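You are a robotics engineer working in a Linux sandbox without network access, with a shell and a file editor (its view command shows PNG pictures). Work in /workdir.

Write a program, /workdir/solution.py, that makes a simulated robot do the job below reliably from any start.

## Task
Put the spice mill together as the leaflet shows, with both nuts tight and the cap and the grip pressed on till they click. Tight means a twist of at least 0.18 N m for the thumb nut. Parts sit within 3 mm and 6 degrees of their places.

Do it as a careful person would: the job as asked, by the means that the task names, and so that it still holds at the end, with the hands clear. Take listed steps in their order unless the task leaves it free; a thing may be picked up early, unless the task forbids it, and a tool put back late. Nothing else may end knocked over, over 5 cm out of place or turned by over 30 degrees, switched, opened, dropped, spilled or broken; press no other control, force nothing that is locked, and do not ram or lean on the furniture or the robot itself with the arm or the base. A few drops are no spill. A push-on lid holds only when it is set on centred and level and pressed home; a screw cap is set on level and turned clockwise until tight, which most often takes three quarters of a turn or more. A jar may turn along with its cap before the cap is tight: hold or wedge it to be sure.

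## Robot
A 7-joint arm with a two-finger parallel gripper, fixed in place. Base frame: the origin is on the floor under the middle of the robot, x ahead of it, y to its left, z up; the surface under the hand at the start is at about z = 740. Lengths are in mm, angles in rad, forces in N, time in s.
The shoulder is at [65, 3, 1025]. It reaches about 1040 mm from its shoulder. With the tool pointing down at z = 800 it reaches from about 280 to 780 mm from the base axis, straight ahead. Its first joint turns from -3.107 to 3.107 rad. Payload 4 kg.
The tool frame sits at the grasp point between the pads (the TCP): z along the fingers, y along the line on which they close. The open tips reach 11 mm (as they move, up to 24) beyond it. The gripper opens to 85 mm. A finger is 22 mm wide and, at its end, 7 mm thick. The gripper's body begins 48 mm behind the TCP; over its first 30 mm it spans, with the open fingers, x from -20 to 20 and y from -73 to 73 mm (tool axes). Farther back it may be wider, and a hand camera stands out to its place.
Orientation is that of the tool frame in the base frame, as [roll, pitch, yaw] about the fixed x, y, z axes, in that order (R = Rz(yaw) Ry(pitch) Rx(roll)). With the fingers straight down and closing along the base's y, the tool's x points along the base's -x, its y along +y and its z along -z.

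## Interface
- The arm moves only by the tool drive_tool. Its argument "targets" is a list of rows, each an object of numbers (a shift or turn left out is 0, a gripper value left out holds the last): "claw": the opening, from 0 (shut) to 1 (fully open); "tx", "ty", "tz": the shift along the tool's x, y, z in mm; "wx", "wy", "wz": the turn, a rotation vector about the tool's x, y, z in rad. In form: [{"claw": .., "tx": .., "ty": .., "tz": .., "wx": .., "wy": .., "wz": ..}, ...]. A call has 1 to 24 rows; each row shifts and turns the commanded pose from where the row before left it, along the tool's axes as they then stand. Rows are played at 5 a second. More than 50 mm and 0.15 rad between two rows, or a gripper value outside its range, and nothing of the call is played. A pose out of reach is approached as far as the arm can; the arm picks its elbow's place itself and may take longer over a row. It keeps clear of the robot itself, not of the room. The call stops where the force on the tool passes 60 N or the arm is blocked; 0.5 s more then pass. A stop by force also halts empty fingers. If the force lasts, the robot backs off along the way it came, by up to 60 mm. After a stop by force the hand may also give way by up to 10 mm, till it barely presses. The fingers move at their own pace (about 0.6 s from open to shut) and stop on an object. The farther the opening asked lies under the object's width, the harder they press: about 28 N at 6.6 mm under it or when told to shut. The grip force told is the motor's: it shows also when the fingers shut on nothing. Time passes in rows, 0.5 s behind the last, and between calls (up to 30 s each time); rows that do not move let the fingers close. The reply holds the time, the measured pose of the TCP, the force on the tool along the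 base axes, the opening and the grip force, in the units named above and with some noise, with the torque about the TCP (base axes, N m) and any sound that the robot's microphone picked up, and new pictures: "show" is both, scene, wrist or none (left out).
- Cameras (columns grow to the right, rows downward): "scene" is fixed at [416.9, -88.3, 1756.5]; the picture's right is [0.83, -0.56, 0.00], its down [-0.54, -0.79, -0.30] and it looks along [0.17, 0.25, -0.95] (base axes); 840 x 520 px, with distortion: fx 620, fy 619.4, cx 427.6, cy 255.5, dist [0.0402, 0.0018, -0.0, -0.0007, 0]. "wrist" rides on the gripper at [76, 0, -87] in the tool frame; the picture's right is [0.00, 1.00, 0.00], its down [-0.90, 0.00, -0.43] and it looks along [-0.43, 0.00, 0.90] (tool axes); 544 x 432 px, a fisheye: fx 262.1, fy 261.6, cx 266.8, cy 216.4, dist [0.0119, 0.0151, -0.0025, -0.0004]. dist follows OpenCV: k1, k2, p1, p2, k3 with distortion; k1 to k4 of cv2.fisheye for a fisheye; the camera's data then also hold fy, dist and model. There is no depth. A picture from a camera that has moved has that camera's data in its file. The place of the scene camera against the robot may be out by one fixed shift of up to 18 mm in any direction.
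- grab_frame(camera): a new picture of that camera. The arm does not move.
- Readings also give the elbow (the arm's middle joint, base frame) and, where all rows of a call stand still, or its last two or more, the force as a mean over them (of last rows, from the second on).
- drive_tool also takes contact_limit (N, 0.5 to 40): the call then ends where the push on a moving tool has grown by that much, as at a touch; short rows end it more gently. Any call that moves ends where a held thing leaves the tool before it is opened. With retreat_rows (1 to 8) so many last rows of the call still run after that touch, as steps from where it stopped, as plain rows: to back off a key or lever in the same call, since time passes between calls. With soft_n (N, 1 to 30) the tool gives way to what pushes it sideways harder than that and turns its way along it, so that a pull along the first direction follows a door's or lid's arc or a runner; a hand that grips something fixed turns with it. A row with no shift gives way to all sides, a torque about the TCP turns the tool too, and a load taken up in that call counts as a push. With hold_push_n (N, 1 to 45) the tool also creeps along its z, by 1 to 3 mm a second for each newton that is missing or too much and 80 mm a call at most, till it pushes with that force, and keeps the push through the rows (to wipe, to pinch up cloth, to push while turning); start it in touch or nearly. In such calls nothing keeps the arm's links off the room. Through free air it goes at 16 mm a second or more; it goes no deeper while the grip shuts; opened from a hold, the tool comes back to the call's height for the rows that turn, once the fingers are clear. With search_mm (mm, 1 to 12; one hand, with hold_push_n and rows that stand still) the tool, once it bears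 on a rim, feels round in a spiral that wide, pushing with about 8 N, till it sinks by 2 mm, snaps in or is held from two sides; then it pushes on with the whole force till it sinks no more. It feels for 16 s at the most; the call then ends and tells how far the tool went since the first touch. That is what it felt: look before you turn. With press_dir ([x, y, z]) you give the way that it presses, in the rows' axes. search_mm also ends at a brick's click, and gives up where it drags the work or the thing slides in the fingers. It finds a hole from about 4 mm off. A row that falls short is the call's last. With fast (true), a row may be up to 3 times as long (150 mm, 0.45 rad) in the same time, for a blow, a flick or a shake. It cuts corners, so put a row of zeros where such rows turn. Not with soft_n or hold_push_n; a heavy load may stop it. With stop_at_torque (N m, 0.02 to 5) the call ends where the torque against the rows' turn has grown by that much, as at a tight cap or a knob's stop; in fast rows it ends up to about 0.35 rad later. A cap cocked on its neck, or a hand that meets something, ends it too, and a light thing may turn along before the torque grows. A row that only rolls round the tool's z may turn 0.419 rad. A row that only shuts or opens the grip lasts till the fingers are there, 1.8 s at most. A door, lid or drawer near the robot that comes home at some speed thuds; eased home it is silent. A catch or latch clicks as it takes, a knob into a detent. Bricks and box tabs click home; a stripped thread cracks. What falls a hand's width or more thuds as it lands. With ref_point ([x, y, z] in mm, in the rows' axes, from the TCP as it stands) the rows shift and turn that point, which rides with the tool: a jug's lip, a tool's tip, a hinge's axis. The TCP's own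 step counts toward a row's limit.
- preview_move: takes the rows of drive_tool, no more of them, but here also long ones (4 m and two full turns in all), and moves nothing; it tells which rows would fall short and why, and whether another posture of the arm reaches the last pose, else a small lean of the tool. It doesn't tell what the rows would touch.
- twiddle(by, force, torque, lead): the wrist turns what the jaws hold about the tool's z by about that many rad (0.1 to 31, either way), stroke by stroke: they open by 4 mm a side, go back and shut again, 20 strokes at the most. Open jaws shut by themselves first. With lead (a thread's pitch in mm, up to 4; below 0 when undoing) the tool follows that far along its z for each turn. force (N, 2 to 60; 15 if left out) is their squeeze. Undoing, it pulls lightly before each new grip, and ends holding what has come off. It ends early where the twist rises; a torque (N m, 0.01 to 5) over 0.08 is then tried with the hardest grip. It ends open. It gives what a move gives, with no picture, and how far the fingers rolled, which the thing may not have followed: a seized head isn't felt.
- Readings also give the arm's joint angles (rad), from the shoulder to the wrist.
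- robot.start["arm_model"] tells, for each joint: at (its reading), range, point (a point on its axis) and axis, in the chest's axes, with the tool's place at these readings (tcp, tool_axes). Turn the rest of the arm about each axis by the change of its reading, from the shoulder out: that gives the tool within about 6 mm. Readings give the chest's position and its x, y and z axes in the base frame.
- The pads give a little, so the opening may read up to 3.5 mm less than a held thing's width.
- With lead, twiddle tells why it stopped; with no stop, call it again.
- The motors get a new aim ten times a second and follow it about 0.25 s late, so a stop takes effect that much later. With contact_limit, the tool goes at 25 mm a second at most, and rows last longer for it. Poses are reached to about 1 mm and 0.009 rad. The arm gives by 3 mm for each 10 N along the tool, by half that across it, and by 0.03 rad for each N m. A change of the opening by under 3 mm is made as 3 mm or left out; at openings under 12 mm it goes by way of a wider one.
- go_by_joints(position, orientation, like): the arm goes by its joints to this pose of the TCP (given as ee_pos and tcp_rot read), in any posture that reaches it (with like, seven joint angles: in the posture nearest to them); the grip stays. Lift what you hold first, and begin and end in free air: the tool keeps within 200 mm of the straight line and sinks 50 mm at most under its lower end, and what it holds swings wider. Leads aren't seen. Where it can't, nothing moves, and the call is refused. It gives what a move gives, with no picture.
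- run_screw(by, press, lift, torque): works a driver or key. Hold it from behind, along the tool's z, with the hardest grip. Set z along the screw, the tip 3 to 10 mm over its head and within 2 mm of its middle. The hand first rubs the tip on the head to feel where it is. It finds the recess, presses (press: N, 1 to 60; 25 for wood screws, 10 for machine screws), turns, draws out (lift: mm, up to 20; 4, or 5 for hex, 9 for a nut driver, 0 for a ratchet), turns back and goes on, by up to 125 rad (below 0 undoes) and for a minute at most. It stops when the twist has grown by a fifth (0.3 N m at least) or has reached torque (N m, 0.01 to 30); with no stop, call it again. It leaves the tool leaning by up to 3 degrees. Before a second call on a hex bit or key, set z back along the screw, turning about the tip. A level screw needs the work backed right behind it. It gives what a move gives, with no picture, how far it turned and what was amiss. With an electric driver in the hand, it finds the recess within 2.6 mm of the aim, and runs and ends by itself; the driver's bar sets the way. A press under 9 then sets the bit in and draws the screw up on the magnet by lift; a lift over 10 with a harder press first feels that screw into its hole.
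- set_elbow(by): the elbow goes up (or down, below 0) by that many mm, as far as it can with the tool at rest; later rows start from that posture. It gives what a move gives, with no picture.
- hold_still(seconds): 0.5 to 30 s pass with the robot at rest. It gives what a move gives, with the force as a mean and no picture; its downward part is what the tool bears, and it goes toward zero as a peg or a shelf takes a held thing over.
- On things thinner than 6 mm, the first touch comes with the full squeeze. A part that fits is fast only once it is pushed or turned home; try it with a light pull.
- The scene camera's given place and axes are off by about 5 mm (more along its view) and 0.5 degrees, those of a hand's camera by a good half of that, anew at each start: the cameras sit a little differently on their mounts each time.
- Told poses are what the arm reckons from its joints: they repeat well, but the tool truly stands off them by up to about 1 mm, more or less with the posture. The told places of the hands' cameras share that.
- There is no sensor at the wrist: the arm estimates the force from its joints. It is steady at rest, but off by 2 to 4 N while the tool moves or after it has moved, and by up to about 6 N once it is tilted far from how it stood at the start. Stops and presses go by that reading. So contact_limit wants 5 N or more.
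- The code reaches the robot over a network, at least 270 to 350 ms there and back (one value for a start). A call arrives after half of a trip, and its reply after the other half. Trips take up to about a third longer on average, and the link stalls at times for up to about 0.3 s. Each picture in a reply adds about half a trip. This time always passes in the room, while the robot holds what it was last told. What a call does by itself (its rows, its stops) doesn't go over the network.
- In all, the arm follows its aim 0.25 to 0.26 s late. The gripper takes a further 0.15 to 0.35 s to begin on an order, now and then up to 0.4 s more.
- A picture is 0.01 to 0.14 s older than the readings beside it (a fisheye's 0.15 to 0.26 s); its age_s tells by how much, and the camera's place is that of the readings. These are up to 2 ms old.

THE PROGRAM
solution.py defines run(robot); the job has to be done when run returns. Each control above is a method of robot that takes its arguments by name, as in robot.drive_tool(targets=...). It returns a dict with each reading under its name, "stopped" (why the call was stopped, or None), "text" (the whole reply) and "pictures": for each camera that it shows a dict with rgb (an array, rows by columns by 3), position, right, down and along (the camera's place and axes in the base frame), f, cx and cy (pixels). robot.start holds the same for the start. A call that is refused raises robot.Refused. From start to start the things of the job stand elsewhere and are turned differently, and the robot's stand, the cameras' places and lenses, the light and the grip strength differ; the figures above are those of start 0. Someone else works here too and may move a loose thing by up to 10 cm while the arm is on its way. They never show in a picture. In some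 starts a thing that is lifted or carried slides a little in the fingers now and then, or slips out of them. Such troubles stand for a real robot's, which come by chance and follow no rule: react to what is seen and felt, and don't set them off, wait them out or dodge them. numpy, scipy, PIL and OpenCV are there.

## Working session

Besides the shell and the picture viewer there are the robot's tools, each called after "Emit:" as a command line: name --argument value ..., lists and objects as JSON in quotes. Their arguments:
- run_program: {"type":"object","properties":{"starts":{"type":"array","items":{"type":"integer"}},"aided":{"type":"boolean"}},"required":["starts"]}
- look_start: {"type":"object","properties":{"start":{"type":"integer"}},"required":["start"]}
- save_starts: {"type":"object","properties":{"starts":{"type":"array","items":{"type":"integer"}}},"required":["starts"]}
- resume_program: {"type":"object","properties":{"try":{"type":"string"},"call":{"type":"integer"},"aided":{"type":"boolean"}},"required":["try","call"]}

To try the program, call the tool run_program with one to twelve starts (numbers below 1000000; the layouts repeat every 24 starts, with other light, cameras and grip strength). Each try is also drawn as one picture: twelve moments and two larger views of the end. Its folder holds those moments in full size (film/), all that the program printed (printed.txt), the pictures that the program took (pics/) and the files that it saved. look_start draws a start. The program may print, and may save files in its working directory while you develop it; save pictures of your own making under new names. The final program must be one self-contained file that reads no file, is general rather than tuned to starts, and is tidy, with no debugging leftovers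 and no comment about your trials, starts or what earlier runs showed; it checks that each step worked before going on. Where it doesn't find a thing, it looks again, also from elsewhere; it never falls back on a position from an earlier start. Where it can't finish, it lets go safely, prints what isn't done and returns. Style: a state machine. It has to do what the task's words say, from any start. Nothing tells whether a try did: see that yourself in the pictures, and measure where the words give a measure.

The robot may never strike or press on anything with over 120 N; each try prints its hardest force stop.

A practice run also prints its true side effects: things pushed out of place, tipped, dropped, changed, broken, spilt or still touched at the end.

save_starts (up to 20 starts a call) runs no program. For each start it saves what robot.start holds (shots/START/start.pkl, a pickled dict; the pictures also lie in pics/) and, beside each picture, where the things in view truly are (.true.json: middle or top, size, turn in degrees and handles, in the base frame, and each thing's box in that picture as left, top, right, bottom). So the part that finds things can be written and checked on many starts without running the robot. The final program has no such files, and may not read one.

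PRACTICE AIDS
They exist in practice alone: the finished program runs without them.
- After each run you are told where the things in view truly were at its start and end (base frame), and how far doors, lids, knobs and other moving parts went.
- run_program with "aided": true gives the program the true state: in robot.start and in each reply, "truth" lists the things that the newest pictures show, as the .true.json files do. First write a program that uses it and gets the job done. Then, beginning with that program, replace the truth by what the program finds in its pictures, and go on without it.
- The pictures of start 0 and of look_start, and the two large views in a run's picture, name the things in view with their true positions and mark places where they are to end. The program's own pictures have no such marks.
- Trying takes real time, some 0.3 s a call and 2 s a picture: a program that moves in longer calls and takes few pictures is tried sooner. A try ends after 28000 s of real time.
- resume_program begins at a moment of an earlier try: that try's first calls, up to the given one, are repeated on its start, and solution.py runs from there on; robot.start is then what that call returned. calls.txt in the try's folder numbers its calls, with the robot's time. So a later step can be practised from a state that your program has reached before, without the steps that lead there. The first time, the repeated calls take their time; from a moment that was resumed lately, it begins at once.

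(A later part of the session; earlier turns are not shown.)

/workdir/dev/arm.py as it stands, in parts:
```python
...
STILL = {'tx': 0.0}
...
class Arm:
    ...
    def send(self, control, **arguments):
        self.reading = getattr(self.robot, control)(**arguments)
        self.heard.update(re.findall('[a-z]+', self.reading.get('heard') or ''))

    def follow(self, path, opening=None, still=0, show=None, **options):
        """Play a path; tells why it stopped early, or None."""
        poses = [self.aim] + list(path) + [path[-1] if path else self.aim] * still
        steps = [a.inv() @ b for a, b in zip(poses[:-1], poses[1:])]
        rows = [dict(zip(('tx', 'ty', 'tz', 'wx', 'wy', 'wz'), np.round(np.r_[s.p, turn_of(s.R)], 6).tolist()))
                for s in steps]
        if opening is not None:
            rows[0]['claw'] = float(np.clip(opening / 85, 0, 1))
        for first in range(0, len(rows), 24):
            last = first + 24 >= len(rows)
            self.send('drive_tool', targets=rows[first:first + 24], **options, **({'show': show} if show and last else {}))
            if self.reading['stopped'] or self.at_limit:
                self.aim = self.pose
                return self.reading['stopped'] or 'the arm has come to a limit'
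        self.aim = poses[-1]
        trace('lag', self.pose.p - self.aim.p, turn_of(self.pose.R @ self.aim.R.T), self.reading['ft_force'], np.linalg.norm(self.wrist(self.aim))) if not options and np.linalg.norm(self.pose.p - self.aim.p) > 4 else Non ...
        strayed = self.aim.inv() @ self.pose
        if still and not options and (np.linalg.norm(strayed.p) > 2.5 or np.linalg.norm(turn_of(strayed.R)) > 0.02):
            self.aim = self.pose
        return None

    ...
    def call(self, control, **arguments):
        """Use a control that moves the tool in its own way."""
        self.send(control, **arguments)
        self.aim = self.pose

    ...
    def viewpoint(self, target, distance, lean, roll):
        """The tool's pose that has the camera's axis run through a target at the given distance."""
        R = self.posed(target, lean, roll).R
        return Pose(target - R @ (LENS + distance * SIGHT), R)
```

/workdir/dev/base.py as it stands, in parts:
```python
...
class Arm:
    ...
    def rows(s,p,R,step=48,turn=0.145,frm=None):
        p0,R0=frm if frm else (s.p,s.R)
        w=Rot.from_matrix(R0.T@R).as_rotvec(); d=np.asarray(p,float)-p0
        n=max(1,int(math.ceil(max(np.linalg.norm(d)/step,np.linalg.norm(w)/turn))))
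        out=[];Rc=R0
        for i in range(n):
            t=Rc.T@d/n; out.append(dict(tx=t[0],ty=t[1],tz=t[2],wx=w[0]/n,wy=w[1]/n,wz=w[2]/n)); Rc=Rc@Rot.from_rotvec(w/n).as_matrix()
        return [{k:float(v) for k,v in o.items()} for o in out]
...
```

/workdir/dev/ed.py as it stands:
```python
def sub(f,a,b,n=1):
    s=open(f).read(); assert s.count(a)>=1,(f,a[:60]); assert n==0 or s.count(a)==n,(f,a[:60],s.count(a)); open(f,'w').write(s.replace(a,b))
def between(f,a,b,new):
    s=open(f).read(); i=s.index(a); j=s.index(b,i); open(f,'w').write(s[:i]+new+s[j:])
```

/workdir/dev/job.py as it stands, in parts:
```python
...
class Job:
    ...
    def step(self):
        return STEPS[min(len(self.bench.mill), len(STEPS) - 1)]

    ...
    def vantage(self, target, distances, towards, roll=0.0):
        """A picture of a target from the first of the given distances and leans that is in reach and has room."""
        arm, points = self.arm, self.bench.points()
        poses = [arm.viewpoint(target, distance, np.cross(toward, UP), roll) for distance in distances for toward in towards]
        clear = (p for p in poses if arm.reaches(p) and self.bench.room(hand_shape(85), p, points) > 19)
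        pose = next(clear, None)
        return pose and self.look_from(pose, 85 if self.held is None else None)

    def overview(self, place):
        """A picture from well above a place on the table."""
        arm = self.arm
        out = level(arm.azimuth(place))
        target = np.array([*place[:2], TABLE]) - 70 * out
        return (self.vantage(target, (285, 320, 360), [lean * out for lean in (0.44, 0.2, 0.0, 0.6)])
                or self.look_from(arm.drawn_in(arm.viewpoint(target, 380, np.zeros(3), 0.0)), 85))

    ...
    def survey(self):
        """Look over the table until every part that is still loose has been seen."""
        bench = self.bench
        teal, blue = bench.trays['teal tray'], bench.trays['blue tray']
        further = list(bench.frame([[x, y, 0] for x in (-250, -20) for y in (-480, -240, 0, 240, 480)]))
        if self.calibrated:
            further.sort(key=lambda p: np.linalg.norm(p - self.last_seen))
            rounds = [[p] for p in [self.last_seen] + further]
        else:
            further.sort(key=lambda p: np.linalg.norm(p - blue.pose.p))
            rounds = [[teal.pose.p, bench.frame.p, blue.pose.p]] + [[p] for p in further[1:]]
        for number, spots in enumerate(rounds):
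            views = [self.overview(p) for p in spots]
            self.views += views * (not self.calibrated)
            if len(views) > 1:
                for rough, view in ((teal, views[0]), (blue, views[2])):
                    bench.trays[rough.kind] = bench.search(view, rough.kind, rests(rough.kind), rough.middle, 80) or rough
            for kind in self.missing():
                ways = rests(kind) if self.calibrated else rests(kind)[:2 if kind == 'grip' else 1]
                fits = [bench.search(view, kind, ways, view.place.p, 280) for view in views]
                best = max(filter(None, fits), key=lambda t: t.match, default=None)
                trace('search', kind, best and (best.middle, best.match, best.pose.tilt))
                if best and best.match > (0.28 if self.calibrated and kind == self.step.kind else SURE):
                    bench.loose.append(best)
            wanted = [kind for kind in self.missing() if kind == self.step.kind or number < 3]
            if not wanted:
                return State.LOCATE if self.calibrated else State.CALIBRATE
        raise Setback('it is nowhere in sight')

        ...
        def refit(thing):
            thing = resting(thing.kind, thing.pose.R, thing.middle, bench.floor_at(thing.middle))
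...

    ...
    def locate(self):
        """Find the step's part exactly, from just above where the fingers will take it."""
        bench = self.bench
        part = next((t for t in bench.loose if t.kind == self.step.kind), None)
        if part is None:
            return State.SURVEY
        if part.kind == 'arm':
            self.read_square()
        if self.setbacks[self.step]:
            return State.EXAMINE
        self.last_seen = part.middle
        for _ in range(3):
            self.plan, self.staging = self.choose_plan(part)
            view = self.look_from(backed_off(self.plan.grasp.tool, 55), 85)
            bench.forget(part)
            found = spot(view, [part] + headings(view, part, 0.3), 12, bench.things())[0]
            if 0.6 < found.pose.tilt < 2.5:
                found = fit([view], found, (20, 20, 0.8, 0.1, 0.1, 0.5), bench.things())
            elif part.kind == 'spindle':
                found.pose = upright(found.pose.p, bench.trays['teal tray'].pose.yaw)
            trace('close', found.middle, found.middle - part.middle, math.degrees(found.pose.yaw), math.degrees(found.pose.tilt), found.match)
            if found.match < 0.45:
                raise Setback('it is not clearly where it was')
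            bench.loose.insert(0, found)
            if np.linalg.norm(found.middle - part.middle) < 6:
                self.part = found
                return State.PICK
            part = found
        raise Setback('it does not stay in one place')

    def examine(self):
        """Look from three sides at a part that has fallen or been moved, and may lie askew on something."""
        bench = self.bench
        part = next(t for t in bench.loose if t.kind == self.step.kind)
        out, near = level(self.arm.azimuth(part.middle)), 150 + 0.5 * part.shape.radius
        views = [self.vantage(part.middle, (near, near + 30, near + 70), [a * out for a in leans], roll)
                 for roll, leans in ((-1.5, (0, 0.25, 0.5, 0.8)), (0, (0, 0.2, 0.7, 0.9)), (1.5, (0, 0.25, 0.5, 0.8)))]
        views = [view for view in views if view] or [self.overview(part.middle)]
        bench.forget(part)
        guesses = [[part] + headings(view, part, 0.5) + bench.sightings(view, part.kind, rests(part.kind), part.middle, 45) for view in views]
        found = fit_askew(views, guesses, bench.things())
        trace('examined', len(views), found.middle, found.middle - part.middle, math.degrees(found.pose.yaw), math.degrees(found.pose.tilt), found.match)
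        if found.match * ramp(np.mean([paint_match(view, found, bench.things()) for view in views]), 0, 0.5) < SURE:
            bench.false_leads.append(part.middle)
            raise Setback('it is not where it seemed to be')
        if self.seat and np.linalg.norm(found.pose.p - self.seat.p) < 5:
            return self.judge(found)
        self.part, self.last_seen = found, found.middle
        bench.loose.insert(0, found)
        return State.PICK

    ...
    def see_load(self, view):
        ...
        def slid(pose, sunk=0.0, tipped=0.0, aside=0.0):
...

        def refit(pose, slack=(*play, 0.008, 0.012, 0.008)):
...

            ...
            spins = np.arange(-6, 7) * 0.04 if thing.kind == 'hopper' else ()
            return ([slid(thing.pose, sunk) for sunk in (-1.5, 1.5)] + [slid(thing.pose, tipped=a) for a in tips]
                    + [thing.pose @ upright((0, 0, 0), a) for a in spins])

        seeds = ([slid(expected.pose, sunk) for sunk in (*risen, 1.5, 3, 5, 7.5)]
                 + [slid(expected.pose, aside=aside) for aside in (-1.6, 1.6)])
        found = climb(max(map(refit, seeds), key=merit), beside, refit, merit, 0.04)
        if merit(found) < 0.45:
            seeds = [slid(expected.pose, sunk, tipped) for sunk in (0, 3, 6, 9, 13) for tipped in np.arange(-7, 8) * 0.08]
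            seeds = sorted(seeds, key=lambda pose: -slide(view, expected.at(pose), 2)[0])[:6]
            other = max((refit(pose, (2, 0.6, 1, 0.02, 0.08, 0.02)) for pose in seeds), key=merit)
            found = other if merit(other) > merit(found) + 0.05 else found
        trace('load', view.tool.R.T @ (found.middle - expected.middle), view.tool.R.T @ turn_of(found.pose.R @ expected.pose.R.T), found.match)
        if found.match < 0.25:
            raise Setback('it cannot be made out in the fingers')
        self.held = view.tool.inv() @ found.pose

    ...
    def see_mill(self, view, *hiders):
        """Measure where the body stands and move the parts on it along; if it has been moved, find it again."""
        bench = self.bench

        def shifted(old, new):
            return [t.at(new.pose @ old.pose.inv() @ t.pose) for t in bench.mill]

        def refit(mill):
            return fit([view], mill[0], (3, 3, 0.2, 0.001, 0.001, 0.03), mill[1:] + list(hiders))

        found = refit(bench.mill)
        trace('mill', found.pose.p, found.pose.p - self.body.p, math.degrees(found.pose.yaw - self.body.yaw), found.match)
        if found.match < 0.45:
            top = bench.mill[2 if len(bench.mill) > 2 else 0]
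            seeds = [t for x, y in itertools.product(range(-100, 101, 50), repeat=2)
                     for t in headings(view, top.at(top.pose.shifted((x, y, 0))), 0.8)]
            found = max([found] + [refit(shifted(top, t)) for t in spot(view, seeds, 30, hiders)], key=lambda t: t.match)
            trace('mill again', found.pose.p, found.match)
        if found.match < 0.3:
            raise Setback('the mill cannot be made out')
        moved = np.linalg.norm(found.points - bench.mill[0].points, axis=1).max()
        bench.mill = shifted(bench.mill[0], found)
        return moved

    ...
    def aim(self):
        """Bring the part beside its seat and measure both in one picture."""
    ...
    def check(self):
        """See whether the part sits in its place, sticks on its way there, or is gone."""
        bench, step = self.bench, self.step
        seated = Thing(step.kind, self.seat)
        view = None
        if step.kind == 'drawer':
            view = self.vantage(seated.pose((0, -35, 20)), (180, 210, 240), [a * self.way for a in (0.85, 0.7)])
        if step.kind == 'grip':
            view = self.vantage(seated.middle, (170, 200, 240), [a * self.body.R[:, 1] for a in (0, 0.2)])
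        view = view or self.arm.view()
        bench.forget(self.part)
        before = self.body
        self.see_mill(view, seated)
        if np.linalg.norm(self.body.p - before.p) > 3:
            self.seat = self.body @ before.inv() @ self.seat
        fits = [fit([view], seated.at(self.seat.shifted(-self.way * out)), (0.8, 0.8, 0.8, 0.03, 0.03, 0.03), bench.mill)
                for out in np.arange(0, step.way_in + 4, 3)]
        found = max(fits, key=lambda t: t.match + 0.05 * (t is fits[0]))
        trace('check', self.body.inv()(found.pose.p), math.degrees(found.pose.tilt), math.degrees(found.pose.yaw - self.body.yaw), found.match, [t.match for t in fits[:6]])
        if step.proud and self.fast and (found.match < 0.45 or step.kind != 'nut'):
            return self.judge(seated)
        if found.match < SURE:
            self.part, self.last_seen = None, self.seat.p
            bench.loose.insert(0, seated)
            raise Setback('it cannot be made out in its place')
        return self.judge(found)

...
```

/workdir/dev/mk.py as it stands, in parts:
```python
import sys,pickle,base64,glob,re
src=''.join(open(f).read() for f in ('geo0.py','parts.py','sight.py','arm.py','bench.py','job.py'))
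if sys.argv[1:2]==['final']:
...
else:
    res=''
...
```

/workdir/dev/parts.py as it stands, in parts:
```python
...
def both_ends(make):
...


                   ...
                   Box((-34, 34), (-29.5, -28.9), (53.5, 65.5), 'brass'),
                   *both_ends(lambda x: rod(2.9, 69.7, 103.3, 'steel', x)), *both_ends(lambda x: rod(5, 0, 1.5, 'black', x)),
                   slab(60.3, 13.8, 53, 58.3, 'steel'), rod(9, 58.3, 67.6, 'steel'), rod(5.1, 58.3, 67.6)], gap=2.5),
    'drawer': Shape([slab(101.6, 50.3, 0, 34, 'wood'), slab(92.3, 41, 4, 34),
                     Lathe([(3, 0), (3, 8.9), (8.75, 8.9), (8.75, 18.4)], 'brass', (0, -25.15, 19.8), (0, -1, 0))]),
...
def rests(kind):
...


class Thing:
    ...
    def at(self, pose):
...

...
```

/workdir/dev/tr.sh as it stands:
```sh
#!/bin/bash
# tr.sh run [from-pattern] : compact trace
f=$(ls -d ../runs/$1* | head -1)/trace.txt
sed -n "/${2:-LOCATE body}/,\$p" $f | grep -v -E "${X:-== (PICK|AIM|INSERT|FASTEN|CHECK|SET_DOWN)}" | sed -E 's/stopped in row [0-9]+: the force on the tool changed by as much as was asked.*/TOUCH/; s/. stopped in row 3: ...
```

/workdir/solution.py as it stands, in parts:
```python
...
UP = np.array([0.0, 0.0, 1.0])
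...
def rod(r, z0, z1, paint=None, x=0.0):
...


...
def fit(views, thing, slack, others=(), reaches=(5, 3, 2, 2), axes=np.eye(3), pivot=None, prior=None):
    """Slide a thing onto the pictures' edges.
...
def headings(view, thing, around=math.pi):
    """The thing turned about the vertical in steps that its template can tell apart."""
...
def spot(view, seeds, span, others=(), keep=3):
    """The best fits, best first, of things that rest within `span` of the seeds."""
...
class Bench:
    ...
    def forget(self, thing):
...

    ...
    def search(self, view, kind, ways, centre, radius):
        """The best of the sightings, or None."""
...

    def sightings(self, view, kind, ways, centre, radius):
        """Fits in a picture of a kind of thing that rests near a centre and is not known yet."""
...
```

```bash
cd /workdir/dev; cat > e7.py <<'E'
from ed import *
sub('parts.py',"""                   *both_ends(lambda x: rod(2.9, 69.7, 103.3, 'steel', x)), *both_ends(lambda x: rod(5, 0, 1.5, 'black', x)),
""","""                   *both_ends(lambda x: rod(2.9, 69.7, 103.3, 'steel', x)),
                   *both_ends(lambda x: rod(5, 0, 1.5, 'black', x)),
""")
sub('arm.py',"""            last = first + 24 >= len(rows)
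            self.send('drive_tool', targets=rows[first:first + 24], **options, **({'show': show} if show and last else {}))
""","""            picture = {'show': show} if show and first + 24 >= len(rows) else {}
            self.send('drive_tool', targets=rows[first:first + 24], **options, **picture)
""")
f='job.py'
sub(f,"""        poses = [arm.viewpoint(target, distance, np.cross(toward, UP), roll) for distance in distances for toward in towards]
""","""        poses = [arm.viewpoint(target, distance, np.cross(toward, UP), roll)
                 for distance in distances for toward in towards]
""")
sub(f,"""                for rough, view in ((teal, views[0]), (blue, views[2])):
                    bench.trays[rough.kind] = bench.search(view, rough.kind, rests(rough.kind), rough.middle, 80) or rough
""","""                for old, view in ((teal, views[0]), (blue, views[2])):
                    bench.trays[old.kind] = bench.search(view, old.kind, rests(old.kind), old.middle, 80) or old
""")
sub(f,"""        guesses = [[part] + headings(view, part, 0.5) + bench.sightings(view, part.kind, rests(part.kind), part.middle, 45) for view in views]
""","""        guesses = [[part, *headings(view, part, 0.5), *bench.sightings(view, part.kind, ways, part.middle, 45)]
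                   for view in views]
""")
sub(f,"""        bench.forget(part)
        guesses =""","""        bench.forget(part)
        ways = rests(part.kind)
        guesses =""")
sub(f,"""            seeds = [slid(expected.pose, sunk, tipped) for sunk in (0, 3, 6, 9, 13) for tipped in np.arange(-7, 8) * 0.08]
""","""            seeds = [slid(expected.pose, sunk, 0.08 * tips) for sunk in (0, 3, 6, 9, 13) for tips in range(-7, 8)]
""")
sub(f,"""            found = max([found] + [refit(shifted(top, t)) for t in spot(view, seeds, 30, hiders)], key=lambda t: t.match)
""","""            fits = [refit(shifted(top, t)) for t in spot(view, seeds, 30, hiders)]
            found = max([found] + fits, key=lambda t: t.match)
""")
sub(f,"""        arm = self.arm
        arm.call('drive_tool', targets=[STILL] * 3, hold_push_n=7, search_mm=4, press_dir=(arm.aim.R.T @ self.way).tolist())
""","""        arm = self.arm
        way = (arm.aim.R.T @ self.way).tolist()
        arm.call('drive_tool', targets=[STILL] * 3, hold_push_n=7, search_mm=4, press_dir=way)
""")
sub(f,"""        fits = [fit([view], seated.at(self.seat.shifted(-self.way * out)), (0.8, 0.8, 0.8, 0.03, 0.03, 0.03), bench.mill)
                for out in np.arange(0, step.way_in + 4, 3)]
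""","""        seeds = [seated.at(self.seat.shifted(-self.way * out)) for out in range(0, step.way_in + 4, 3)]
        fits = [fit([view], seed, (0.8, 0.8, 0.8, 0.03, 0.03, 0.03), bench.mill) for seed in seeds]
""")
E
python e7.py; python mk.py final; awk 'length>120{print FILENAME": "NR": "length": "$0}' ../solution.py; python -c "import ast;ast.parse(open('../solution.py').read())"; python mk.py; python -c "import ast;ast.parse(open('../solution.py').read())"
```

```text
(no output)
```

Emit:
run_program --starts '[213,214,215,216,217,218,219,220]'

```text
start 213: the program ran to its end; ended at 323 s after 92 calls; force stops 0; side effects: none; picture: runs/023_start213/film.png
truly, at the start (base frame, mm): spice mill body middle [472.0, 440.0, 792.0], turned -111.0 degrees; spice catcher middle [304.0, 699.0, 762.0], turned -48.0 degrees; mill deck middle [402.0, 734.0, 756.0], turned -48.0 degrees; grinding ring middle [307.0, 568.0, 755.0], turned -48.0 degrees; grinding spindle middle [377.0, 617.0, 805.0], turned -48.0 degrees; brass hopper middle [760.0, 364.0, 767.0], turned -45.0 degrees; hopper cover middle [654.0, 343.0, 750.0], turned -45.0 degrees; red collar middle [711.0, 286.0, 750.0], turned -45.0 degrees; crank arm middle [650.0, 222.0, 756.0], turned 4.0 degrees; thumb nut middle [213.0, 672.0, 752.0], turned -48.0 degrees; thumb nut middle [255.0, 626.0, 752.0], turned -48.0 degrees; spindle cap middle [754.0, 244.0, 753.0], turned -45.0 degrees; crank grip middle [658.0, 94.0, 753.0], turned -133.0 degrees
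truly, at the end (base frame, mm): spice mill body middle [399.0, 375.0, 792.0], turned -42.0 degrees; spice catcher middle [349.0, 319.0, 762.0], turned -42.0 degrees; mill deck middle [402.0, 734.0, 756.0], turned -48.0 degrees; grinding ring middle [307.0, 568.0, 755.0], turned -48.0 degrees; grinding spindle middle [377.0, 617.0, 805.0], turned -48.0 degrees; brass hopper middle [760.0, 364.0, 767.0], turned -45.0 degrees; hopper cover middle [654.0, 343.0, 750.0], turned -45.0 degrees; red collar middle [711.0, 286.0, 750.0], turned -45.0 degrees; crank arm middle [650.0, 222.0, 756.0], turned 4.0 degrees; thumb nut middle [213.0, 672.0, 752.0], turned -48.0 degrees; thumb nut middle [255.0, 626.0, 752.0], turned -48.0 degrees; spindle cap middle [754.0, 244.0, 753.0], turned -45.0 degrees; crank grip middle [658.0, 94.0, 753.0], turned -133.0 degrees; blue mill tray middle [695.0, 299.0, 746.0], turned -45.0 degrees
spice catcher: stopped in row 2: the held thing left the tool; the commanded pose is now the measured one
spice catcher: it is not home
spice catcher: the fingers did not close on it
spice catcher: the fingers did not close on it
spice catcher: the fingers did not close on it
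spice catcher: the fingers did not close on it
spice catcher: the fingers did not close on it
Not done: spice catcher, deck, grinding ring, spindle, hopper, first thumb nut, second thumb nut, hopper cover, red collar, crank arm, spindle cap, crank grip

start 214: the program ran to its end; ended at 1010 s after 243 calls; force stops 0; side effects: none; picture: runs/023_start214/film.png
truly, at the start (base frame, mm): spice mill body middle [687.0, 0.0, 792.0], turned 173.0 degrees; spice catcher middle [663.0, 317.0, 762.0], turned -96.0 degrees; mill deck middle [755.0, 268.0, 756.0], turned -96.0 degrees; grinding ring middle [568.0, 226.0, 755.0], turned -96.0 degrees; grinding spindle middle [652.0, 208.0, 805.0], turned -96.0 degrees; brass hopper middle [754.0, -213.0, 767.0], turned -89.0 degrees; hopper cover middle [663.0, -155.0, 750.0], turned -89.0 degrees; red collar middle [665.0, -235.0, 750.0], turned -89.0 degrees; crank arm middle [538.0, -405.0, 751.0], turned -168.0 degrees; thumb nut middle [582.0, 366.0, 752.0], turned -96.0 degrees; thumb nut middle [576.0, 304.0, 752.0], turned -96.0 degrees; spindle cap middle [666.0, -295.0, 753.0], turned -89.0 degrees; crank grip middle [565.0, -231.0, 759.0], turned 26.0 degrees; tea towel middle [442.0, -549.0, 764.0], its own corners [[556.0, -565.0, 741.0], [463.0, -520.0, 741.0], [324.0, -595.0, 741.0], [390.0, -508.0, 741.0]], 19% lying open; blue mill tray middle [663.0, -215.0, 746.0], turned -89.0 degrees
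truly, at the end (base frame, mm): spice mill body middle [564.0, 30.0, 792.0], turned -86.0 degrees; spice catcher middle [552.0, 29.0, 771.0], turned -86.0 degrees; mill deck middle [563.0, 30.0, 821.0], turned -86.0 degrees; grinding ring middle [564.0, 30.0, 822.0], turned -115.0 degrees; brass hopper middle [563.0, 29.0, 854.0], turned -86.0 degrees; hopper cover middle [564.0, 29.0, 881.0], turned -47.0 degrees; red collar middle [564.0, 29.0, 891.0], turned -64.0 degrees; crank arm middle [566.0, -9.0, 905.0], turned -86.0 degrees; thumb nut middle [568.0, -38.0, 843.0], turned 176.0 degrees; thumb nut middle [559.0, 98.0, 843.0], turned 164.0 degrees; spindle cap middle [564.0, 28.0, 915.0], turned -29.0 degrees; crank grip middle [569.0, -48.0, 919.0], turned 68.0 degrees; blue mill tray middle [663.0, -215.0, 746.0], turned -89.0 degrees; teal mill tray middle [664.0, 277.0, 749.0], turned -96.0 degrees
The mill is put together.

start 215: the program ran to its end; ended at 1257 s after 310 calls; force stops 0; side effects: none; picture: runs/023_start215/film.png
truly, at the start (base frame, mm): spice mill body middle [587.0, -25.0, 792.0], turned -175.0 degrees; spice catcher middle [665.0, 278.0, 762.0], turned -96.0 degrees; mill deck middle [756.0, 228.0, 756.0], turned -96.0 degrees; grinding ring middle [569.0, 188.0, 755.0], turned -96.0 degrees; grinding spindle middle [652.0, 169.0, 805.0], turned -96.0 degrees; brass hopper middle [747.0, -246.0, 767.0], turned -94.0 degrees; hopper cover middle [661.0, -180.0, 750.0], turned -94.0 degrees; red collar middle [656.0, -260.0, 750.0], turned -94.0 degrees; crank arm middle [557.0, -267.0, 756.0], turned -63.0 degrees; thumb nut middle [584.0, 327.0, 752.0], turned -96.0 degrees; thumb nut middle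 [577.0, 266.0, 752.0], turned -96.0 degrees; spindle cap middle [652.0, -320.0, 753.0], turned -94.0 degrees; crank grip middle [549.0, -435.0, 753.0], turned -139.0 degrees; teal mill tray middle [665.0, 238.0, 749.0], turned -96.0 degrees
truly, at the end (base frame, mm): spice mill body middle [560.0, 1.0, 792.0], turned -90.0 degrees; spice catcher middle [549.0, 1.0, 771.0], turned -90.0 degrees; mill deck middle [561.0, 1.0, 821.0], turned -90.0 degrees; grinding ring middle [561.0, 1.0, 822.0], turned -120.0 degrees; brass hopper middle [561.0, 1.0, 854.0], turned -90.0 degrees; hopper cover middle [561.0, 0.0, 881.0], turned -53.0 degrees; red collar middle [561.0, 1.0, 891.0], turned -68.0 degrees; crank arm middle [552.0, -37.0, 905.0], turned -104.0 degrees; thumb nut middle [561.0, -67.0, 843.0], turned 156.0 degrees; thumb nut middle [560.0, 69.0, 843.0], turned -148.0 degrees; spindle cap middle [561.0, 0.0, 915.0], turned -44.0 degrees; crank grip middle [542.0, -74.0, 921.0], turned -40.0 degrees; blue mill tray middle [655.0, -240.0, 746.0], turned -94.0 degrees; spice mill leaflet middle [927.0, -20.0, 873.0], turned -90.0 degrees
second thumb nut: stopped in row 6: the held thing left the tool; the commanded pose is now the measured one
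crank grip: it cannot be made out in its place
crank grip: it is not where it seemed to be
crank grip: it is not where it seemed to be
crank grip: it is not where it seemed to be
crank grip: it is not where it seemed to be
crank grip: it is nowhere in sight
crank grip: it is not where it seemed to be
Not done: crank grip

start 216: the program ran to its end; ended at 996 s after 246 calls; force stops 0; side effects: none; picture: runs/023_start216/film.png
truly, at the start (base frame, mm): spice mill body middle [618.0, 80.0, 792.0], turned -61.0 degrees; spice catcher middle [668.0, 382.0, 762.0], turned -93.0 degrees; mill deck middle [762.0, 337.0, 756.0], turned -93.0 degrees; grinding ring middle [578.0, 286.0, 755.0], turned -93.0 degrees; grinding spindle middle [662.0, 272.0, 805.0], turned -93.0 degrees; brass hopper middle [754.0, -172.0, 767.0], turned -92.0 degrees; hopper cover middle [665.0, -109.0, 750.0], turned -92.0 degrees; red collar middle [663.0, -189.0, 750.0], turned -92.0 degrees; crank arm middle [571.0, -194.0, 756.0], turned -62.0 degrees; thumb nut middle [585.0, 426.0, 752.0], turned -93.0 degrees; thumb nut middle [582.0, 364.0, 752.0], turned -93.0 degrees; spindle cap middle [661.0, -249.0, 753.0], turned -92.0 degrees; crank grip middle [491.0, -104.0, 753.0], turned 49.0 degrees
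truly, at the end (base frame, mm): spice mill body middle [549.0, 93.0, 792.0], turned -80.0 degrees; spice catcher middle [538.0, 92.0, 771.0], turned -80.0 degrees; mill deck middle [549.0, 94.0, 821.0], turned -80.0 degrees; grinding ring middle [549.0, 94.0, 822.0], turned -109.0 degrees; brass hopper middle [550.0, 93.0, 854.0], turned -80.0 degrees; hopper cover middle [551.0, 94.0, 881.0], turned -38.0 degrees; red collar middle [551.0, 93.0, 891.0], turned -58.0 degrees; crank arm middle [559.0, 57.0, 906.0], turned -78.0 degrees; thumb nut middle [561.0, 26.0, 843.0], turned -176.0 degrees; thumb nut middle [538.0, 160.0, 843.0], turned -163.0 degrees; spindle cap middle [551.0, 93.0, 915.0], turned -14.0 degrees; crank grip middle [567.0, 19.0, 920.0], turned 1.0 degrees; blue mill tray middle [662.0, -169.0, 746.0], turned -92.0 degrees; teal mill tray middle [671.0, 342.0, 749.0], turned -93.0 degrees
The mill is put together.

start 217: the program ran to its end; ended at 630 s after 158 calls; force stops 0; side effects: none; picture: runs/023_start217/film.png
truly, at the start (base frame, mm): spice mill body middle [455.0, 483.0, 792.0], turned 177.0 degrees; spice catcher middle [256.0, 728.0, 762.0], turned -42.0 degrees; mill deck middle [350.0, 773.0, 756.0], turned -42.0 degrees; grinding ring middle [274.0, 598.0, 755.0], turned -42.0 degrees; grinding spindle middle [338.0, 654.0, 805.0], turned -42.0 degrees; brass hopper middle [740.0, 380.0, 767.0], turned -43.0 degrees; hopper cover middle [635.0, 354.0, 750.0], turned -43.0 degrees; red collar middle [694.0, 300.0, 750.0], turned -43.0 degrees; crank arm middle [583.0, 286.0, 756.0], turned 101.0 degrees; thumb nut middle [169.0, 691.0, 752.0], turned -42.0 degrees; thumb nut middle [216.0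, 650.0, 752.0], turned -42.0 degrees; spindle cap middle [738.0, 259.0, 753.0], turned -43.0 degrees; crank grip middle [700.0, 222.0, 759.0], turned -8.0 degrees
truly, at the end (base frame, mm): spice mill body middle [369.0, 395.0, 792.0], turned -38.0 degrees; spice catcher middle [362.0, 386.0, 771.0], turned -38.0 degrees; mill deck middle [369.0, 396.0, 821.0], turned -38.0 degrees; grinding ring middle [369.0, 395.0, 822.0], turned -67.0 degrees; grinding spindle middle [369.0, 395.0, 856.0], turned -36.0 degrees; brass hopper middle [369.0, 395.0, 854.0], turned -38.0 degrees; hopper cover middle [635.0, 354.0, 750.0], turned -43.0 degrees; red collar middle [694.0, 300.0, 750.0], turned -43.0 degrees; crank arm middle [583.0, 286.0, 756.0], turned 101.0 degrees; thumb nut middle [168.0, 647.0, 756.0], turned -56.0 degrees; thumb nut middle [315.0, 438.0, 843.0], turned -90.0 degrees; spindle cap middle [738.0, 259.0, 753.0], turned -43.0 degrees; crank grip middle [701.0, 225.0, 759.0], turned 81.0 degrees; teal mill tray middle [289.0, 705.0, 749.0], turned -42.0 degrees
spice catcher: it is not clearly where it was
second thumb nut: the arm has come to a limit
second thumb nut: the arm has come to a limit
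second thumb nut: the arm has come to a limit
second thumb nut: it cannot be made out in the fingers
second thumb nut: the arm has come to a limit
second thumb nut: it cannot be made out in the fingers
second thumb nut: it cannot be made out in the fingers
Not done: second thumb nut, hopper cover, red collar, crank arm, spindle cap, crank grip

start 218: the program ran to its end; ended at 1264 s after 321 calls; force stops 0; side effects: none; picture: runs/023_start218/film.png
truly, at the start (base frame, mm): spice mill body middle [663.0, 36.0, 792.0], turned -91.0 degrees; spice catcher middle [655.0, 320.0, 762.0], turned -93.0 degrees; mill deck middle [750.0, 275.0, 756.0], turned -93.0 degrees; grinding ring middle [565.0, 223.0, 755.0], turned -93.0 degrees; grinding spindle middle [650.0, 210.0, 805.0], turned -93.0 degrees; brass hopper middle [744.0, -220.0, 767.0], turned -90.0 degrees; hopper cover middle [654.0, -160.0, 750.0], turned -90.0 degrees; red collar middle [654.0, -240.0, 750.0], turned -90.0 degrees; crank arm middle [493.0, -295.0, 751.0], turned -96.0 degrees; thumb nut middle [571.0, 363.0, 752.0], turned -93.0 degrees; thumb nut middle [569.0, 301.0, 752.0], turned -93.0 degrees; spindle cap middle [654.0, -300.0, 753.0], turned -90.0 degrees; crank grip middle [575.0, -192.0, 759.0], turned 73.0 degrees; blue mill tray middle [652.0, -220.0, 746.0], turned -90.0 degrees
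truly, at the end (base frame, mm): spice mill body middle [554.0, 31.0, 792.0], turned -86.0 degrees; spice catcher middle [542.0, 30.0, 771.0], turned -86.0 degrees; mill deck middle [555.0, 31.0, 821.0], turned -86.0 degrees; grinding ring middle [555.0, 32.0, 822.0], turned -102.0 degrees; brass hopper middle [554.0, 31.0, 854.0], turned -87.0 degrees; hopper cover middle [554.0, 31.0, 881.0], turned -52.0 degrees; red collar middle [554.0, 32.0, 891.0], turned -63.0 degrees; crank arm middle [556.0, -6.0, 906.0], turned -86.0 degrees; thumb nut middle [559.0, -37.0, 843.0], turned 173.0 degrees; thumb nut middle [550.0, 99.0, 843.0], turned -164.0 degrees; spindle cap middle [554.0, 31.0, 915.0], turned 74.0 degrees; crank grip middle [559.0, -45.0, 920.0], turned -103.0 degrees; blue mill tray middle [652.0, -220.0, 746.0], turned -90.0 degrees; teal mill tray middle [658.0, 279.0, 749.0], turned -93.0 degrees
grinding ring: the fingers did not close on it
grinding ring: something is in the way of the fingers
grinding ring: something is in the way of the fingers
grinding ring: something is in the way of the fingers
grinding ring: something is in the way of the fingers
hopper: it is not clearly where it was
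The mill is put together.

start 219: the program ran to its end; ended at 1015 s after 241 calls; force stops 0; side effects: none; picture: runs/023_start219/film.png
truly, at the start (base frame, mm): spice mill body middle [594.0, 14.0, 792.0], turned -13.0 degrees; spice catcher middle [660.0, 342.0, 762.0], turned -88.0 degrees; mill deck middle [758.0, 305.0, 756.0], turned -88.0 degrees; grinding ring middle [578.0, 240.0, 755.0], turned -88.0 degrees; grinding spindle middle [663.0, 232.0, 805.0], turned -88.0 degrees; brass hopper middle [748.0, -216.0, 767.0], turned -90.0 degrees; hopper cover middle [659.0, -156.0, 750.0], turned -90.0 degrees; red collar middle [658.0, -236.0, 750.0], turned -90.0 degrees; crank arm middle [567.0, -174.0, 756.0], turned -90.0 degrees; thumb nut middle [573.0, 380.0, 752.0], turned -88.0 degrees; thumb nut middle [575.0, 318.0, 752.0], turned -88.0 degrees; spindle cap middle [658.0, -296.0, 753.0], turned -90.0 degrees; crank grip middle [493.0, -216.0, 753.0], turned 60.0 degrees; blue mill tray middle [656.0, -216.0, 746.0], turned -90.0 degrees
truly, at the end (base frame, mm): spice mill body middle [561.0, 46.0, 792.0], turned -85.0 degrees; spice catcher middle [549.0, 45.0, 771.0], turned -85.0 degrees; mill deck middle [561.0, 45.0, 821.0], turned -84.0 degrees; grinding ring middle [561.0, 45.0, 822.0], turned -105.0 degrees; brass hopper middle [561.0, 46.0, 854.0], turned -85.0 degrees; hopper cover middle [561.0, 46.0, 881.0], turned -48.0 degrees; red collar middle [561.0, 46.0, 891.0], turned -63.0 degrees; crank arm middle [564.0, 8.0, 906.0], turned -85.0 degrees; thumb nut middle [554.0, 113.0, 843.0], turned 175.0 degrees; thumb nut middle [567.0, -22.0, 843.0], turned -177.0 degrees; spindle cap middle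 [561.0, 46.0, 915.0], turned 7.0 degrees; crank grip middle [567.0, -30.0, 920.0], turned 16.0 degrees; blue mill tray middle [656.0, -216.0, 746.0], turned -90.0 degrees; teal mill tray middle [666.0, 303.0, 749.0], turned -88.0 degrees
The mill is put together.

start 220: the program ran to its end; ended at 1103 s after 271 calls; force stops 0; side effects: none; picture: runs/023_start220/film.png
truly, at the start (base frame, mm): spice mill body middle [602.0, -21.0, 792.0], turned -74.0 degrees; spice catcher middle [664.0, 297.0, 762.0], turned -96.0 degrees; mill deck middle [756.0, 248.0, 756.0], turned -96.0 degrees; grinding ring middle [569.0, 206.0, 755.0], turned -96.0 degrees; grinding spindle middle [653.0, 188.0, 805.0], turned -96.0 degrees; brass hopper middle [760.0, -278.0, 767.0], turned -86.0 degrees; hopper cover middle [666.0, -225.0, 750.0], turned -86.0 degrees; red collar middle [672.0, -305.0, 750.0], turned -86.0 degrees; crank arm middle [495.0, -368.0, 751.0], turned 91.0 degrees; thumb nut middle [583.0, 346.0, 752.0], turned -96.0 degrees; thumb nut middle [577.0, 284.0, 752.0], turned -96.0 degrees; spindle cap middle [676.0, -364.0, 753.0], turned -86.0 degrees; crank grip middle [591.0, -375.0, 758.0], turned 101.0 degrees
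truly, at the end (base frame, mm): spice mill body middle [553.0, -14.0, 792.0], turned -92.0 degrees; spice catcher middle [540.0, -13.0, 771.0], turned -92.0 degrees; mill deck middle [553.0, -14.0, 821.0], turned -92.0 degrees; grinding ring middle [554.0, -14.0, 822.0], turned -118.0 degrees; brass hopper middle [553.0, -14.0, 854.0], turned -92.0 degrees; hopper cover middle [553.0, -14.0, 881.0], turned -56.0 degrees; red collar middle [553.0, -14.0, 891.0], turned -65.0 degrees; crank arm middle [552.0, -51.0, 906.0], turned -92.0 degrees; thumb nut middle [550.0, -82.0, 843.0], turned 164.0 degrees; thumb nut middle [555.0, 54.0, 843.0], turned -127.0 degrees; spindle cap middle [553.0, -14.0, 915.0], turned -34.0 degrees; crank grip middle [551.0, -90.0, 920.0], turned -151.0 degrees; teal mill tray middle [665.0, 257.0, 749.0], turned -96.0 degrees; blue mill tray middle [668.0, -285.0, 746.0], turned -86.0 degrees
deck: it is not clearly where it was
red collar: it is not clearly where it was
The mill is put together.
```

```bash
cd /workdir/dev; X='search [a-z]+ (\(|None)|leg ' W=200 ./tr.sh 023_start213 "LOCATE spice" | head -60
```

```text
[21] == LOCATE spice catcher t=100 cpu=38 mb=511
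[22] lag [-3.23 -0.7 -5.87] [-0.01 -0. 0.01] (-1.10, -0.50, 0.30) 674.92
[22] close [303.13 699.98 762.58] [-0.04 -0.47 0.55] -47.97 0.02 0.61
[22] == PICK spice catcher t=105 cpu=38 mb=511
[22] grasp [278.1 677.42 776.04] ([0.1 -0.11 0. ], -0.53) 35.50 False ([0.11 -0.1 0. ], 0.00)
[26] closed [-0.08 -0. -0.05] 17.60 22.90 (-1.20, 1.00, -1.00)
[27] == AIM spice catcher t=114 cpu=39 mb=511
[29] load [-0.62 -0.72 1.48] [0. -0. -0.] 0.48
[29] mill [397.9 374.63 740.13] [0.24 -0.58 -0.06] -0.09 0.59
[29] == INSERT spice catcher t=122 cpu=39 mb=511
[30] stopped: drive_tool stopped in row 2: the held thing left the tool; the commanded pose is now the measured one
[30] SETBACK stopped in row 2: the held thing left the tool; the commanded pose is now the measured one 
[30] == RECOVER spice catcher t=124 cpu=39 mb=511
[33] == CHECK spice catcher t=129 cpu=39 mb=511
[34] mill [397.66 375.29 740.24] [-0.23 0.66 0.11] 0.15 0.57
[34] check [0.61 -27.71 13.83] 0.89 -0.14 0.42 (0.17, 0.15, 0.22, 0.14, 0.24, 0.17)
[34] SETBACK it is not home 
[34] == RECOVER spice catcher t=130 cpu=40 mb=511
[36] == PICK spice catcher t=134 cpu=40 mb=511
[36] grasp [350.36 321.58 784.22] ([0.17 -0.15 0. ], 0.00) 35.50 False ([0.15 -0.14 0. ], 0.00)
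[40] closed [-0.03 -0. -0.33] 0.00 18.40 (-1.20, -0.30, -1.10)
[40] SETBACK the fingers did not close on it 
[40] == RECOVER spice catcher t=141 cpu=40 mb=511
[43] == LOCATE spice catcher t=146 cpu=40 mb=511
[43] == SURVEY spice catcher t=146 cpu=40 mb=511
[45] == LOCATE spice catcher t=153 cpu=45 mb=511
[45] == EXAMINE spice catcher t=153 cpu=45 mb=511
[48] examined 3 [346.48 324.14 774.25] [-2.81 6.02 -0.12] -41.92 84.64 0.44
[48] == PICK spice catcher t=167 cpu=54 mb=511
[48] grasp [346.32 323.98 815.97] ([-0. -0. 0.], -0.01) 35.50 True ([0. 0. 0.], 2.00)
[52] closed [0.2 0. 0.43] 0.00 17.10 (-0.70, -0.60, 0.40)
[52] SETBACK the fingers did not close on it 
[52] == RECOVER spice catcher t=185 cpu=54 mb=511
[55] == LOCATE spice catcher t=190 cpu=54 mb=511
[55] == SURVEY spice catcher t=190 cpu=54 mb=511
[57] == LOCATE spice catcher t=197 cpu=58 mb=511
[57] == EXAMINE spice catcher t=197 cpu=58 mb=511
[60] examined 3 [351.64 315.64 773.75] [2.73 -2.91 -0.61] 137.92 82.43 0.46
[60] == PICK spice catcher t=211 cpu=66 mb=511
[60] grasp [352.73 316.65 815.44] ([0. 0. 0.], 0.01) 35.50 True ([0. 0. 0.], 1.14)
[64] closed [-0.49 -0. 0.26] 0.00 18.40 (-0.50, -0.70, 0.30)
[64] SETBACK the fingers did not close on it 
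[64] == RECOVER spice catcher t=228 cpu=67 mb=511
[67] == LOCATE spice catcher t=233 cpu=67 mb=511
[67] == SURVEY spice catcher t=233 cpu=67 mb=511
[69] == LOCATE spice catcher t=240 cpu=71 mb=511
[69] == EXAMINE spice catcher t=240 cpu=71 mb=511
[72] examined 3 [349.15 321.89 774.76] [0.05 3.58 0.4 ] -41.94 85.24 0.42
[72] == PICK spice catcher t=254 cpu=79 mb=511
[72] grasp [348.95 322.21 816.49] ([-0.01 -0.01 0. ], -0.00) 35.50 True ([0.01 0. 0. ], 2.00)
[76] closed [-0.52 -0. 0.31] 0.00 19.00 (-1.30, -1.10, 0.60)
[76] SETBACK the fingers did not close on it 
[76] == RECOVER spice catcher t=272 cpu=79 mb=511
[79] == LOCATE spice catcher t=277 cpu=79 mb=511
[79] == SURVEY spice catcher t=277 cpu=79 mb=511
[81] == LOCATE spice catcher t=284 cpu=83 mb=511
[81] == EXAMINE spice catcher t=284 cpu=83 mb=511
[84] examined 3 [349.41 321.72 773.63] [-2.4 5.76 -0.72] -42.05 84.43 0.43
[84] == PICK spice catcher t=298 cpu=92 mb=511
[84] grasp [349.8 320.9 815.35] ([0.01 0.02 0. ], 0.00) 35.50 True ([0.02 -0.01 0. ], -2.00)
```

View /workdir/runs/023_start213/film.png

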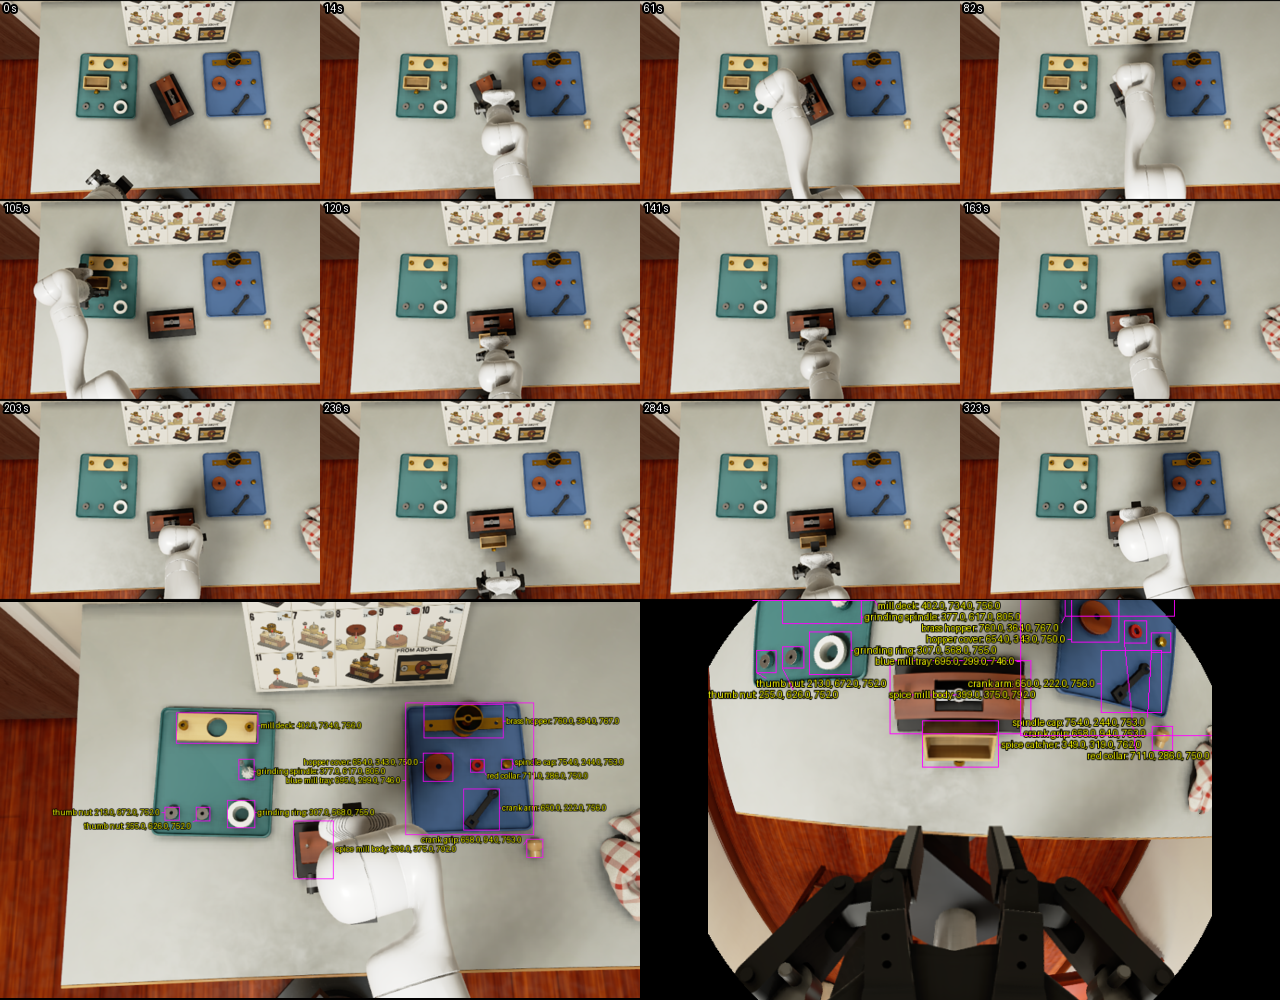

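```bash
cd /workdir/dev; X='search [a-z]+ (\(|None)|leg ' W=200 ./tr.sh 023_start215 "LOCATE crank arm" | head -70; echo; X='search [a-z]+ (\(|None)|leg ' W=200 ./tr.sh 023_start215 "LOCATE second" | head -24
```

```text
[183] == LOCATE crank arm t=863 cpu=60 mb=511
[184] square 0.77 0.59
[185] close [555.7 -266.95 755.78] [-0.06 0.25 0.1 ] -62.71 0.01 0.72
[185] == PICK crank arm t=871 cpu=61 mb=511
[185] grasp [573.11 -300.7 780.11] ([0. -0. 0.], -0.04) 23.80 True ([-0. -0. 0.], 0.11)
[189] closed [0.33 0. 0.49] 6.00 20.20 (-0.40, -0.50, 0.30)
[190] == SET_DOWN crank arm t=882 cpu=62 mb=511
[191] load [-0.34 0.54 -1.38] [-0. 0. -0.] 0.75
[193] down 1.46 (-2.20, -0.50, 2.50)
[195] == LOCATE crank arm t=894 cpu=62 mb=511
[196] square 1.61 0.67
[197] close [619.39 -229.72 755.73] [-0.03 0. 0.13] -48.23 0.00 0.68
[197] == PICK crank arm t=901 cpu=63 mb=511
[197] grasp [594.73 -202.1 770.27] ([-0. 0. 0.], -0.48) 39.80 False ([0. -0. 0.], -1.53)
[201] closed [-0.19 -0. 0.23] 22.00 21.60 (-2.10, -1.00, 3.60)
[202] == AIM crank arm t=911 cpu=63 mb=511
[203] load [0.52 0.42 -1.66] [-0. 0. -0.01] 0.67
[203] mill [559.96 -0.11 739.88] [0.26 -0.61 -0.01] -0.72 0.75
[203] guide [-0.6 -0.36 168.29] 179.70 0.63
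[203] == INSERT crank arm t=916 cpu=63 mb=511
[207] in 1.54 [-0.88 -0.82 157.35] (-2.40, -2.00, 3.10) TOUCH
[209] == CHECK crank arm t=930 cpu=63 mb=511
[209] mill [558.62 -0.85 739.89] [-1.34 -0.75 0.01] 0.54 0.87
[209] check [-1.4 0.43 156.63] 1.13 1.15 0.60 (0.60, 0.61, 0.59, 0.50, 0.43, 0.36)
[209] == LOCATE spindle cap t=930 cpu=64 mb=511
[210] close [650.72 -320.27 753.11] [-0.98 -0.04 0.01] 0.58 0.00 0.93
[210] == PICK spindle cap t=935 cpu=64 mb=511
[210] grasp [650.72 -320.27 770.9 ] ([0. -0. 0.], -0.54) 35.90 False ([0. -0. 0.], 0.01)
[214] closed [-0.84 -0. 0.5 ] 17.60 21.80 (-1.70, 0.60, 1.30)
[215] == AIM spindle cap t=945 cpu=64 mb=511
[217] load [-1.72 0.66 -0.1 ] [-0. -0. -0.] 0.78
[217] mill [559.92 0.87 739.89] [1.31 1.72 -0. ] -0.13 0.80
[217] guide [-0. -0.43 168.28] 179.70 0.26
[217] == INSERT spindle cap t=953 cpu=65 mb=511
[222] in -1.01 [0.58 -0.11 167.89] (-1.60, -0.50, 5.50) None
[224] == PRESS spindle cap t=966 cpu=65 mb=511
[228] touch 1.77 (-1.30, -1.50, 4.80) Counter()
[229] heard: 'snap'
[229] press 20 [0.71 0.34 0.17] (-5.83, -1.40, 17.86) Counter({'snap': 1})
[230] lag [-0.1 -0.4 -9.4] [-0. -0. -0.] (-1.60, -1.10, -0.40) 559.45
[231] == CHECK spindle cap t=982 cpu=65 mb=511
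[231] mill [559.64 0.63 739.88] [-0.29 -0.24 -0.01] 0.20 0.86
[231] check [0.94 0.01 165.83] 0.64 149.81 0.76 (0.76, 0.79, 0.37, 0.29, 0.34)
[231] == LOCATE crank grip t=982 cpu=65 mb=511
[233] close [548.15 -434.99 753.3 ] [-0.55 0.52 -0.03] 40.02 78.17 0.73
[233] == PICK crank grip t=990 cpu=66 mb=511
[233] grasp [557.86 -425.24 768.4 ] ([-0.5 0.49 0. ], -1.79) 46 True ([0.65 -0.12 0. ], -0.96)
[237] closed [0.38 0. 0.31] 28.00 21.80 (-2.10, -1.80, 3.40)
[238] == SET_DOWN crank grip t=1000 cpu=66 mb=511
[239] load [-0.4 0.55 -0.67] [0. 0. -0.] 0.76
[241] down 0.93 (-2.40, -0.60, 3.00)
[243] == LOCATE crank grip t=1014 cpu=66 mb=511
[244] close [435.4 -373.23 756.89] [-0.28 -0.26 0.04] 85.24 0.00 0.77
[244] == PICK crank grip t=1018 cpu=66 mb=511
[244] grasp [435.4 -373.23 773.4 ] ([-0. 0. 0.], -0.09) 46 False ([0. -0. 0.], 0.16)
[248] closed [-0.63 -0. 0.2 ] 27.60 21.60 (-0.50, -0.60, 1.50)
[249] == AIM crank grip t=1028 cpu=67 mb=511
[251] load [-0.61 0.53 -0.71] [-0. 0. -0.] 0.67
[251] mill [559.62 1.17 739.91] [-0.02 0.54 0.04] -0.05 0.91
[251] guide [74.81 2.16 174.32] 1.42 0.53
[251] == INSERT crank grip t=1035 cpu=67 mb=511
[255] in 1.00 [75.27 2.43 172.69] (1.00, -1.20, 4.40) None
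[257] == PINCH crank grip t=1047 cpu=67 mb=511
[258] side ([0.96 -1.25 0. ], -0.76) (-1.44, 1.19, -0.58, 2.07, -1.28, 1.04, 1.47) (104.90, -387.10, 1184.00) [-0. 0. -0.]
[264] pinched 51.60 21.40 (0.10, -2.10, 7.40) [-0.17 -0.36 0.44] Counter()
[266] == CHECK crank grip t=1071 cpu=67 mb=511
[267] mill [559.33 0.62 739.92] [-0.29 -0.54 0. ] 0.09 0.85
[267] check [74.56 2.75 165.57] 0.47 224.91 0.12 (0.12, 0.06, 0.06, 0.05, 0.03, 0.04)
[267] SETBACK it cannot be made out in its place 
[267] == RECOVER crank grip t=1075 cpu=67 mb=511

[116] == LOCATE second thumb nut t=514 cpu=48 mb=511
[117] close [582.57 326. 751.8 ] [0.24 -0.99 -0.03] -0.60 0.00 0.81
[117] == PICK second thumb nut t=520 cpu=49 mb=511
[117] grasp [582.57 326. 771. ] ([-0. -0. 0.], 0.22) 43.30 False ([0. -0. 0.], -0.12)
[124] closed [0.21 -0. 0. ] 24.40 22.20 (-1.40, 0.00, 2.70)
[125] == AIM second thumb nut t=535 cpu=49 mb=511
[126] stopped: drive_tool stopped in row 6: the held thing left the tool; the commanded pose is now the measured one
[126] SETBACK stopped in row 6: the held thing left the tool; the commanded pose is now the measured one 
[126] == RECOVER second thumb nut t=538 cpu=50 mb=511
[129] == LOCATE second thumb nut t=543 cpu=50 mb=511
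[129] == SURVEY second thumb nut t=543 cpu=50 mb=511
[130] == LOCATE second thumb nut t=546 cpu=52 mb=511
[130] == EXAMINE second thumb nut t=546 cpu=52 mb=511
[133] examined 3 [575.9 269.09 752.49] [-0.3 -0.96 0.65] -3.36 0.57 0.74
[133] == PICK second thumb nut t=561 cpu=55 mb=511
[133] grasp [575.91 269.02 771.79] ([0. 0. 0.], -0.02) 43.30 False ([0. 0.01 0. ], -0.12)
[140] closed [-0.27 -0. 0.81] 24.00 21.90 (-1.40, -0.20, 3.80)
[141] == AIM second thumb nut t=580 cpu=55 mb=511
[143] load [-0.04 0.49 -1.72] [0. 0. -0.] 0.83
[143] mill [558.88 1.16 740.01] [-0.23 0.87 -0.01] 0.10 0.88
[143] == INSERT second thumb nut t=588 cpu=56 mb=511
[147] in 2.31 [67.9 -0.46 104. ] (-0.80, 0.00, 3.50) TOUCH
[147] == THREAD second thumb nut t=596 cpu=56 mb=511
[149] lag [0.2 -0.1 -5.9] [0. -0. -0.] (-3.20, 1.90, -11.00) 532.99
```

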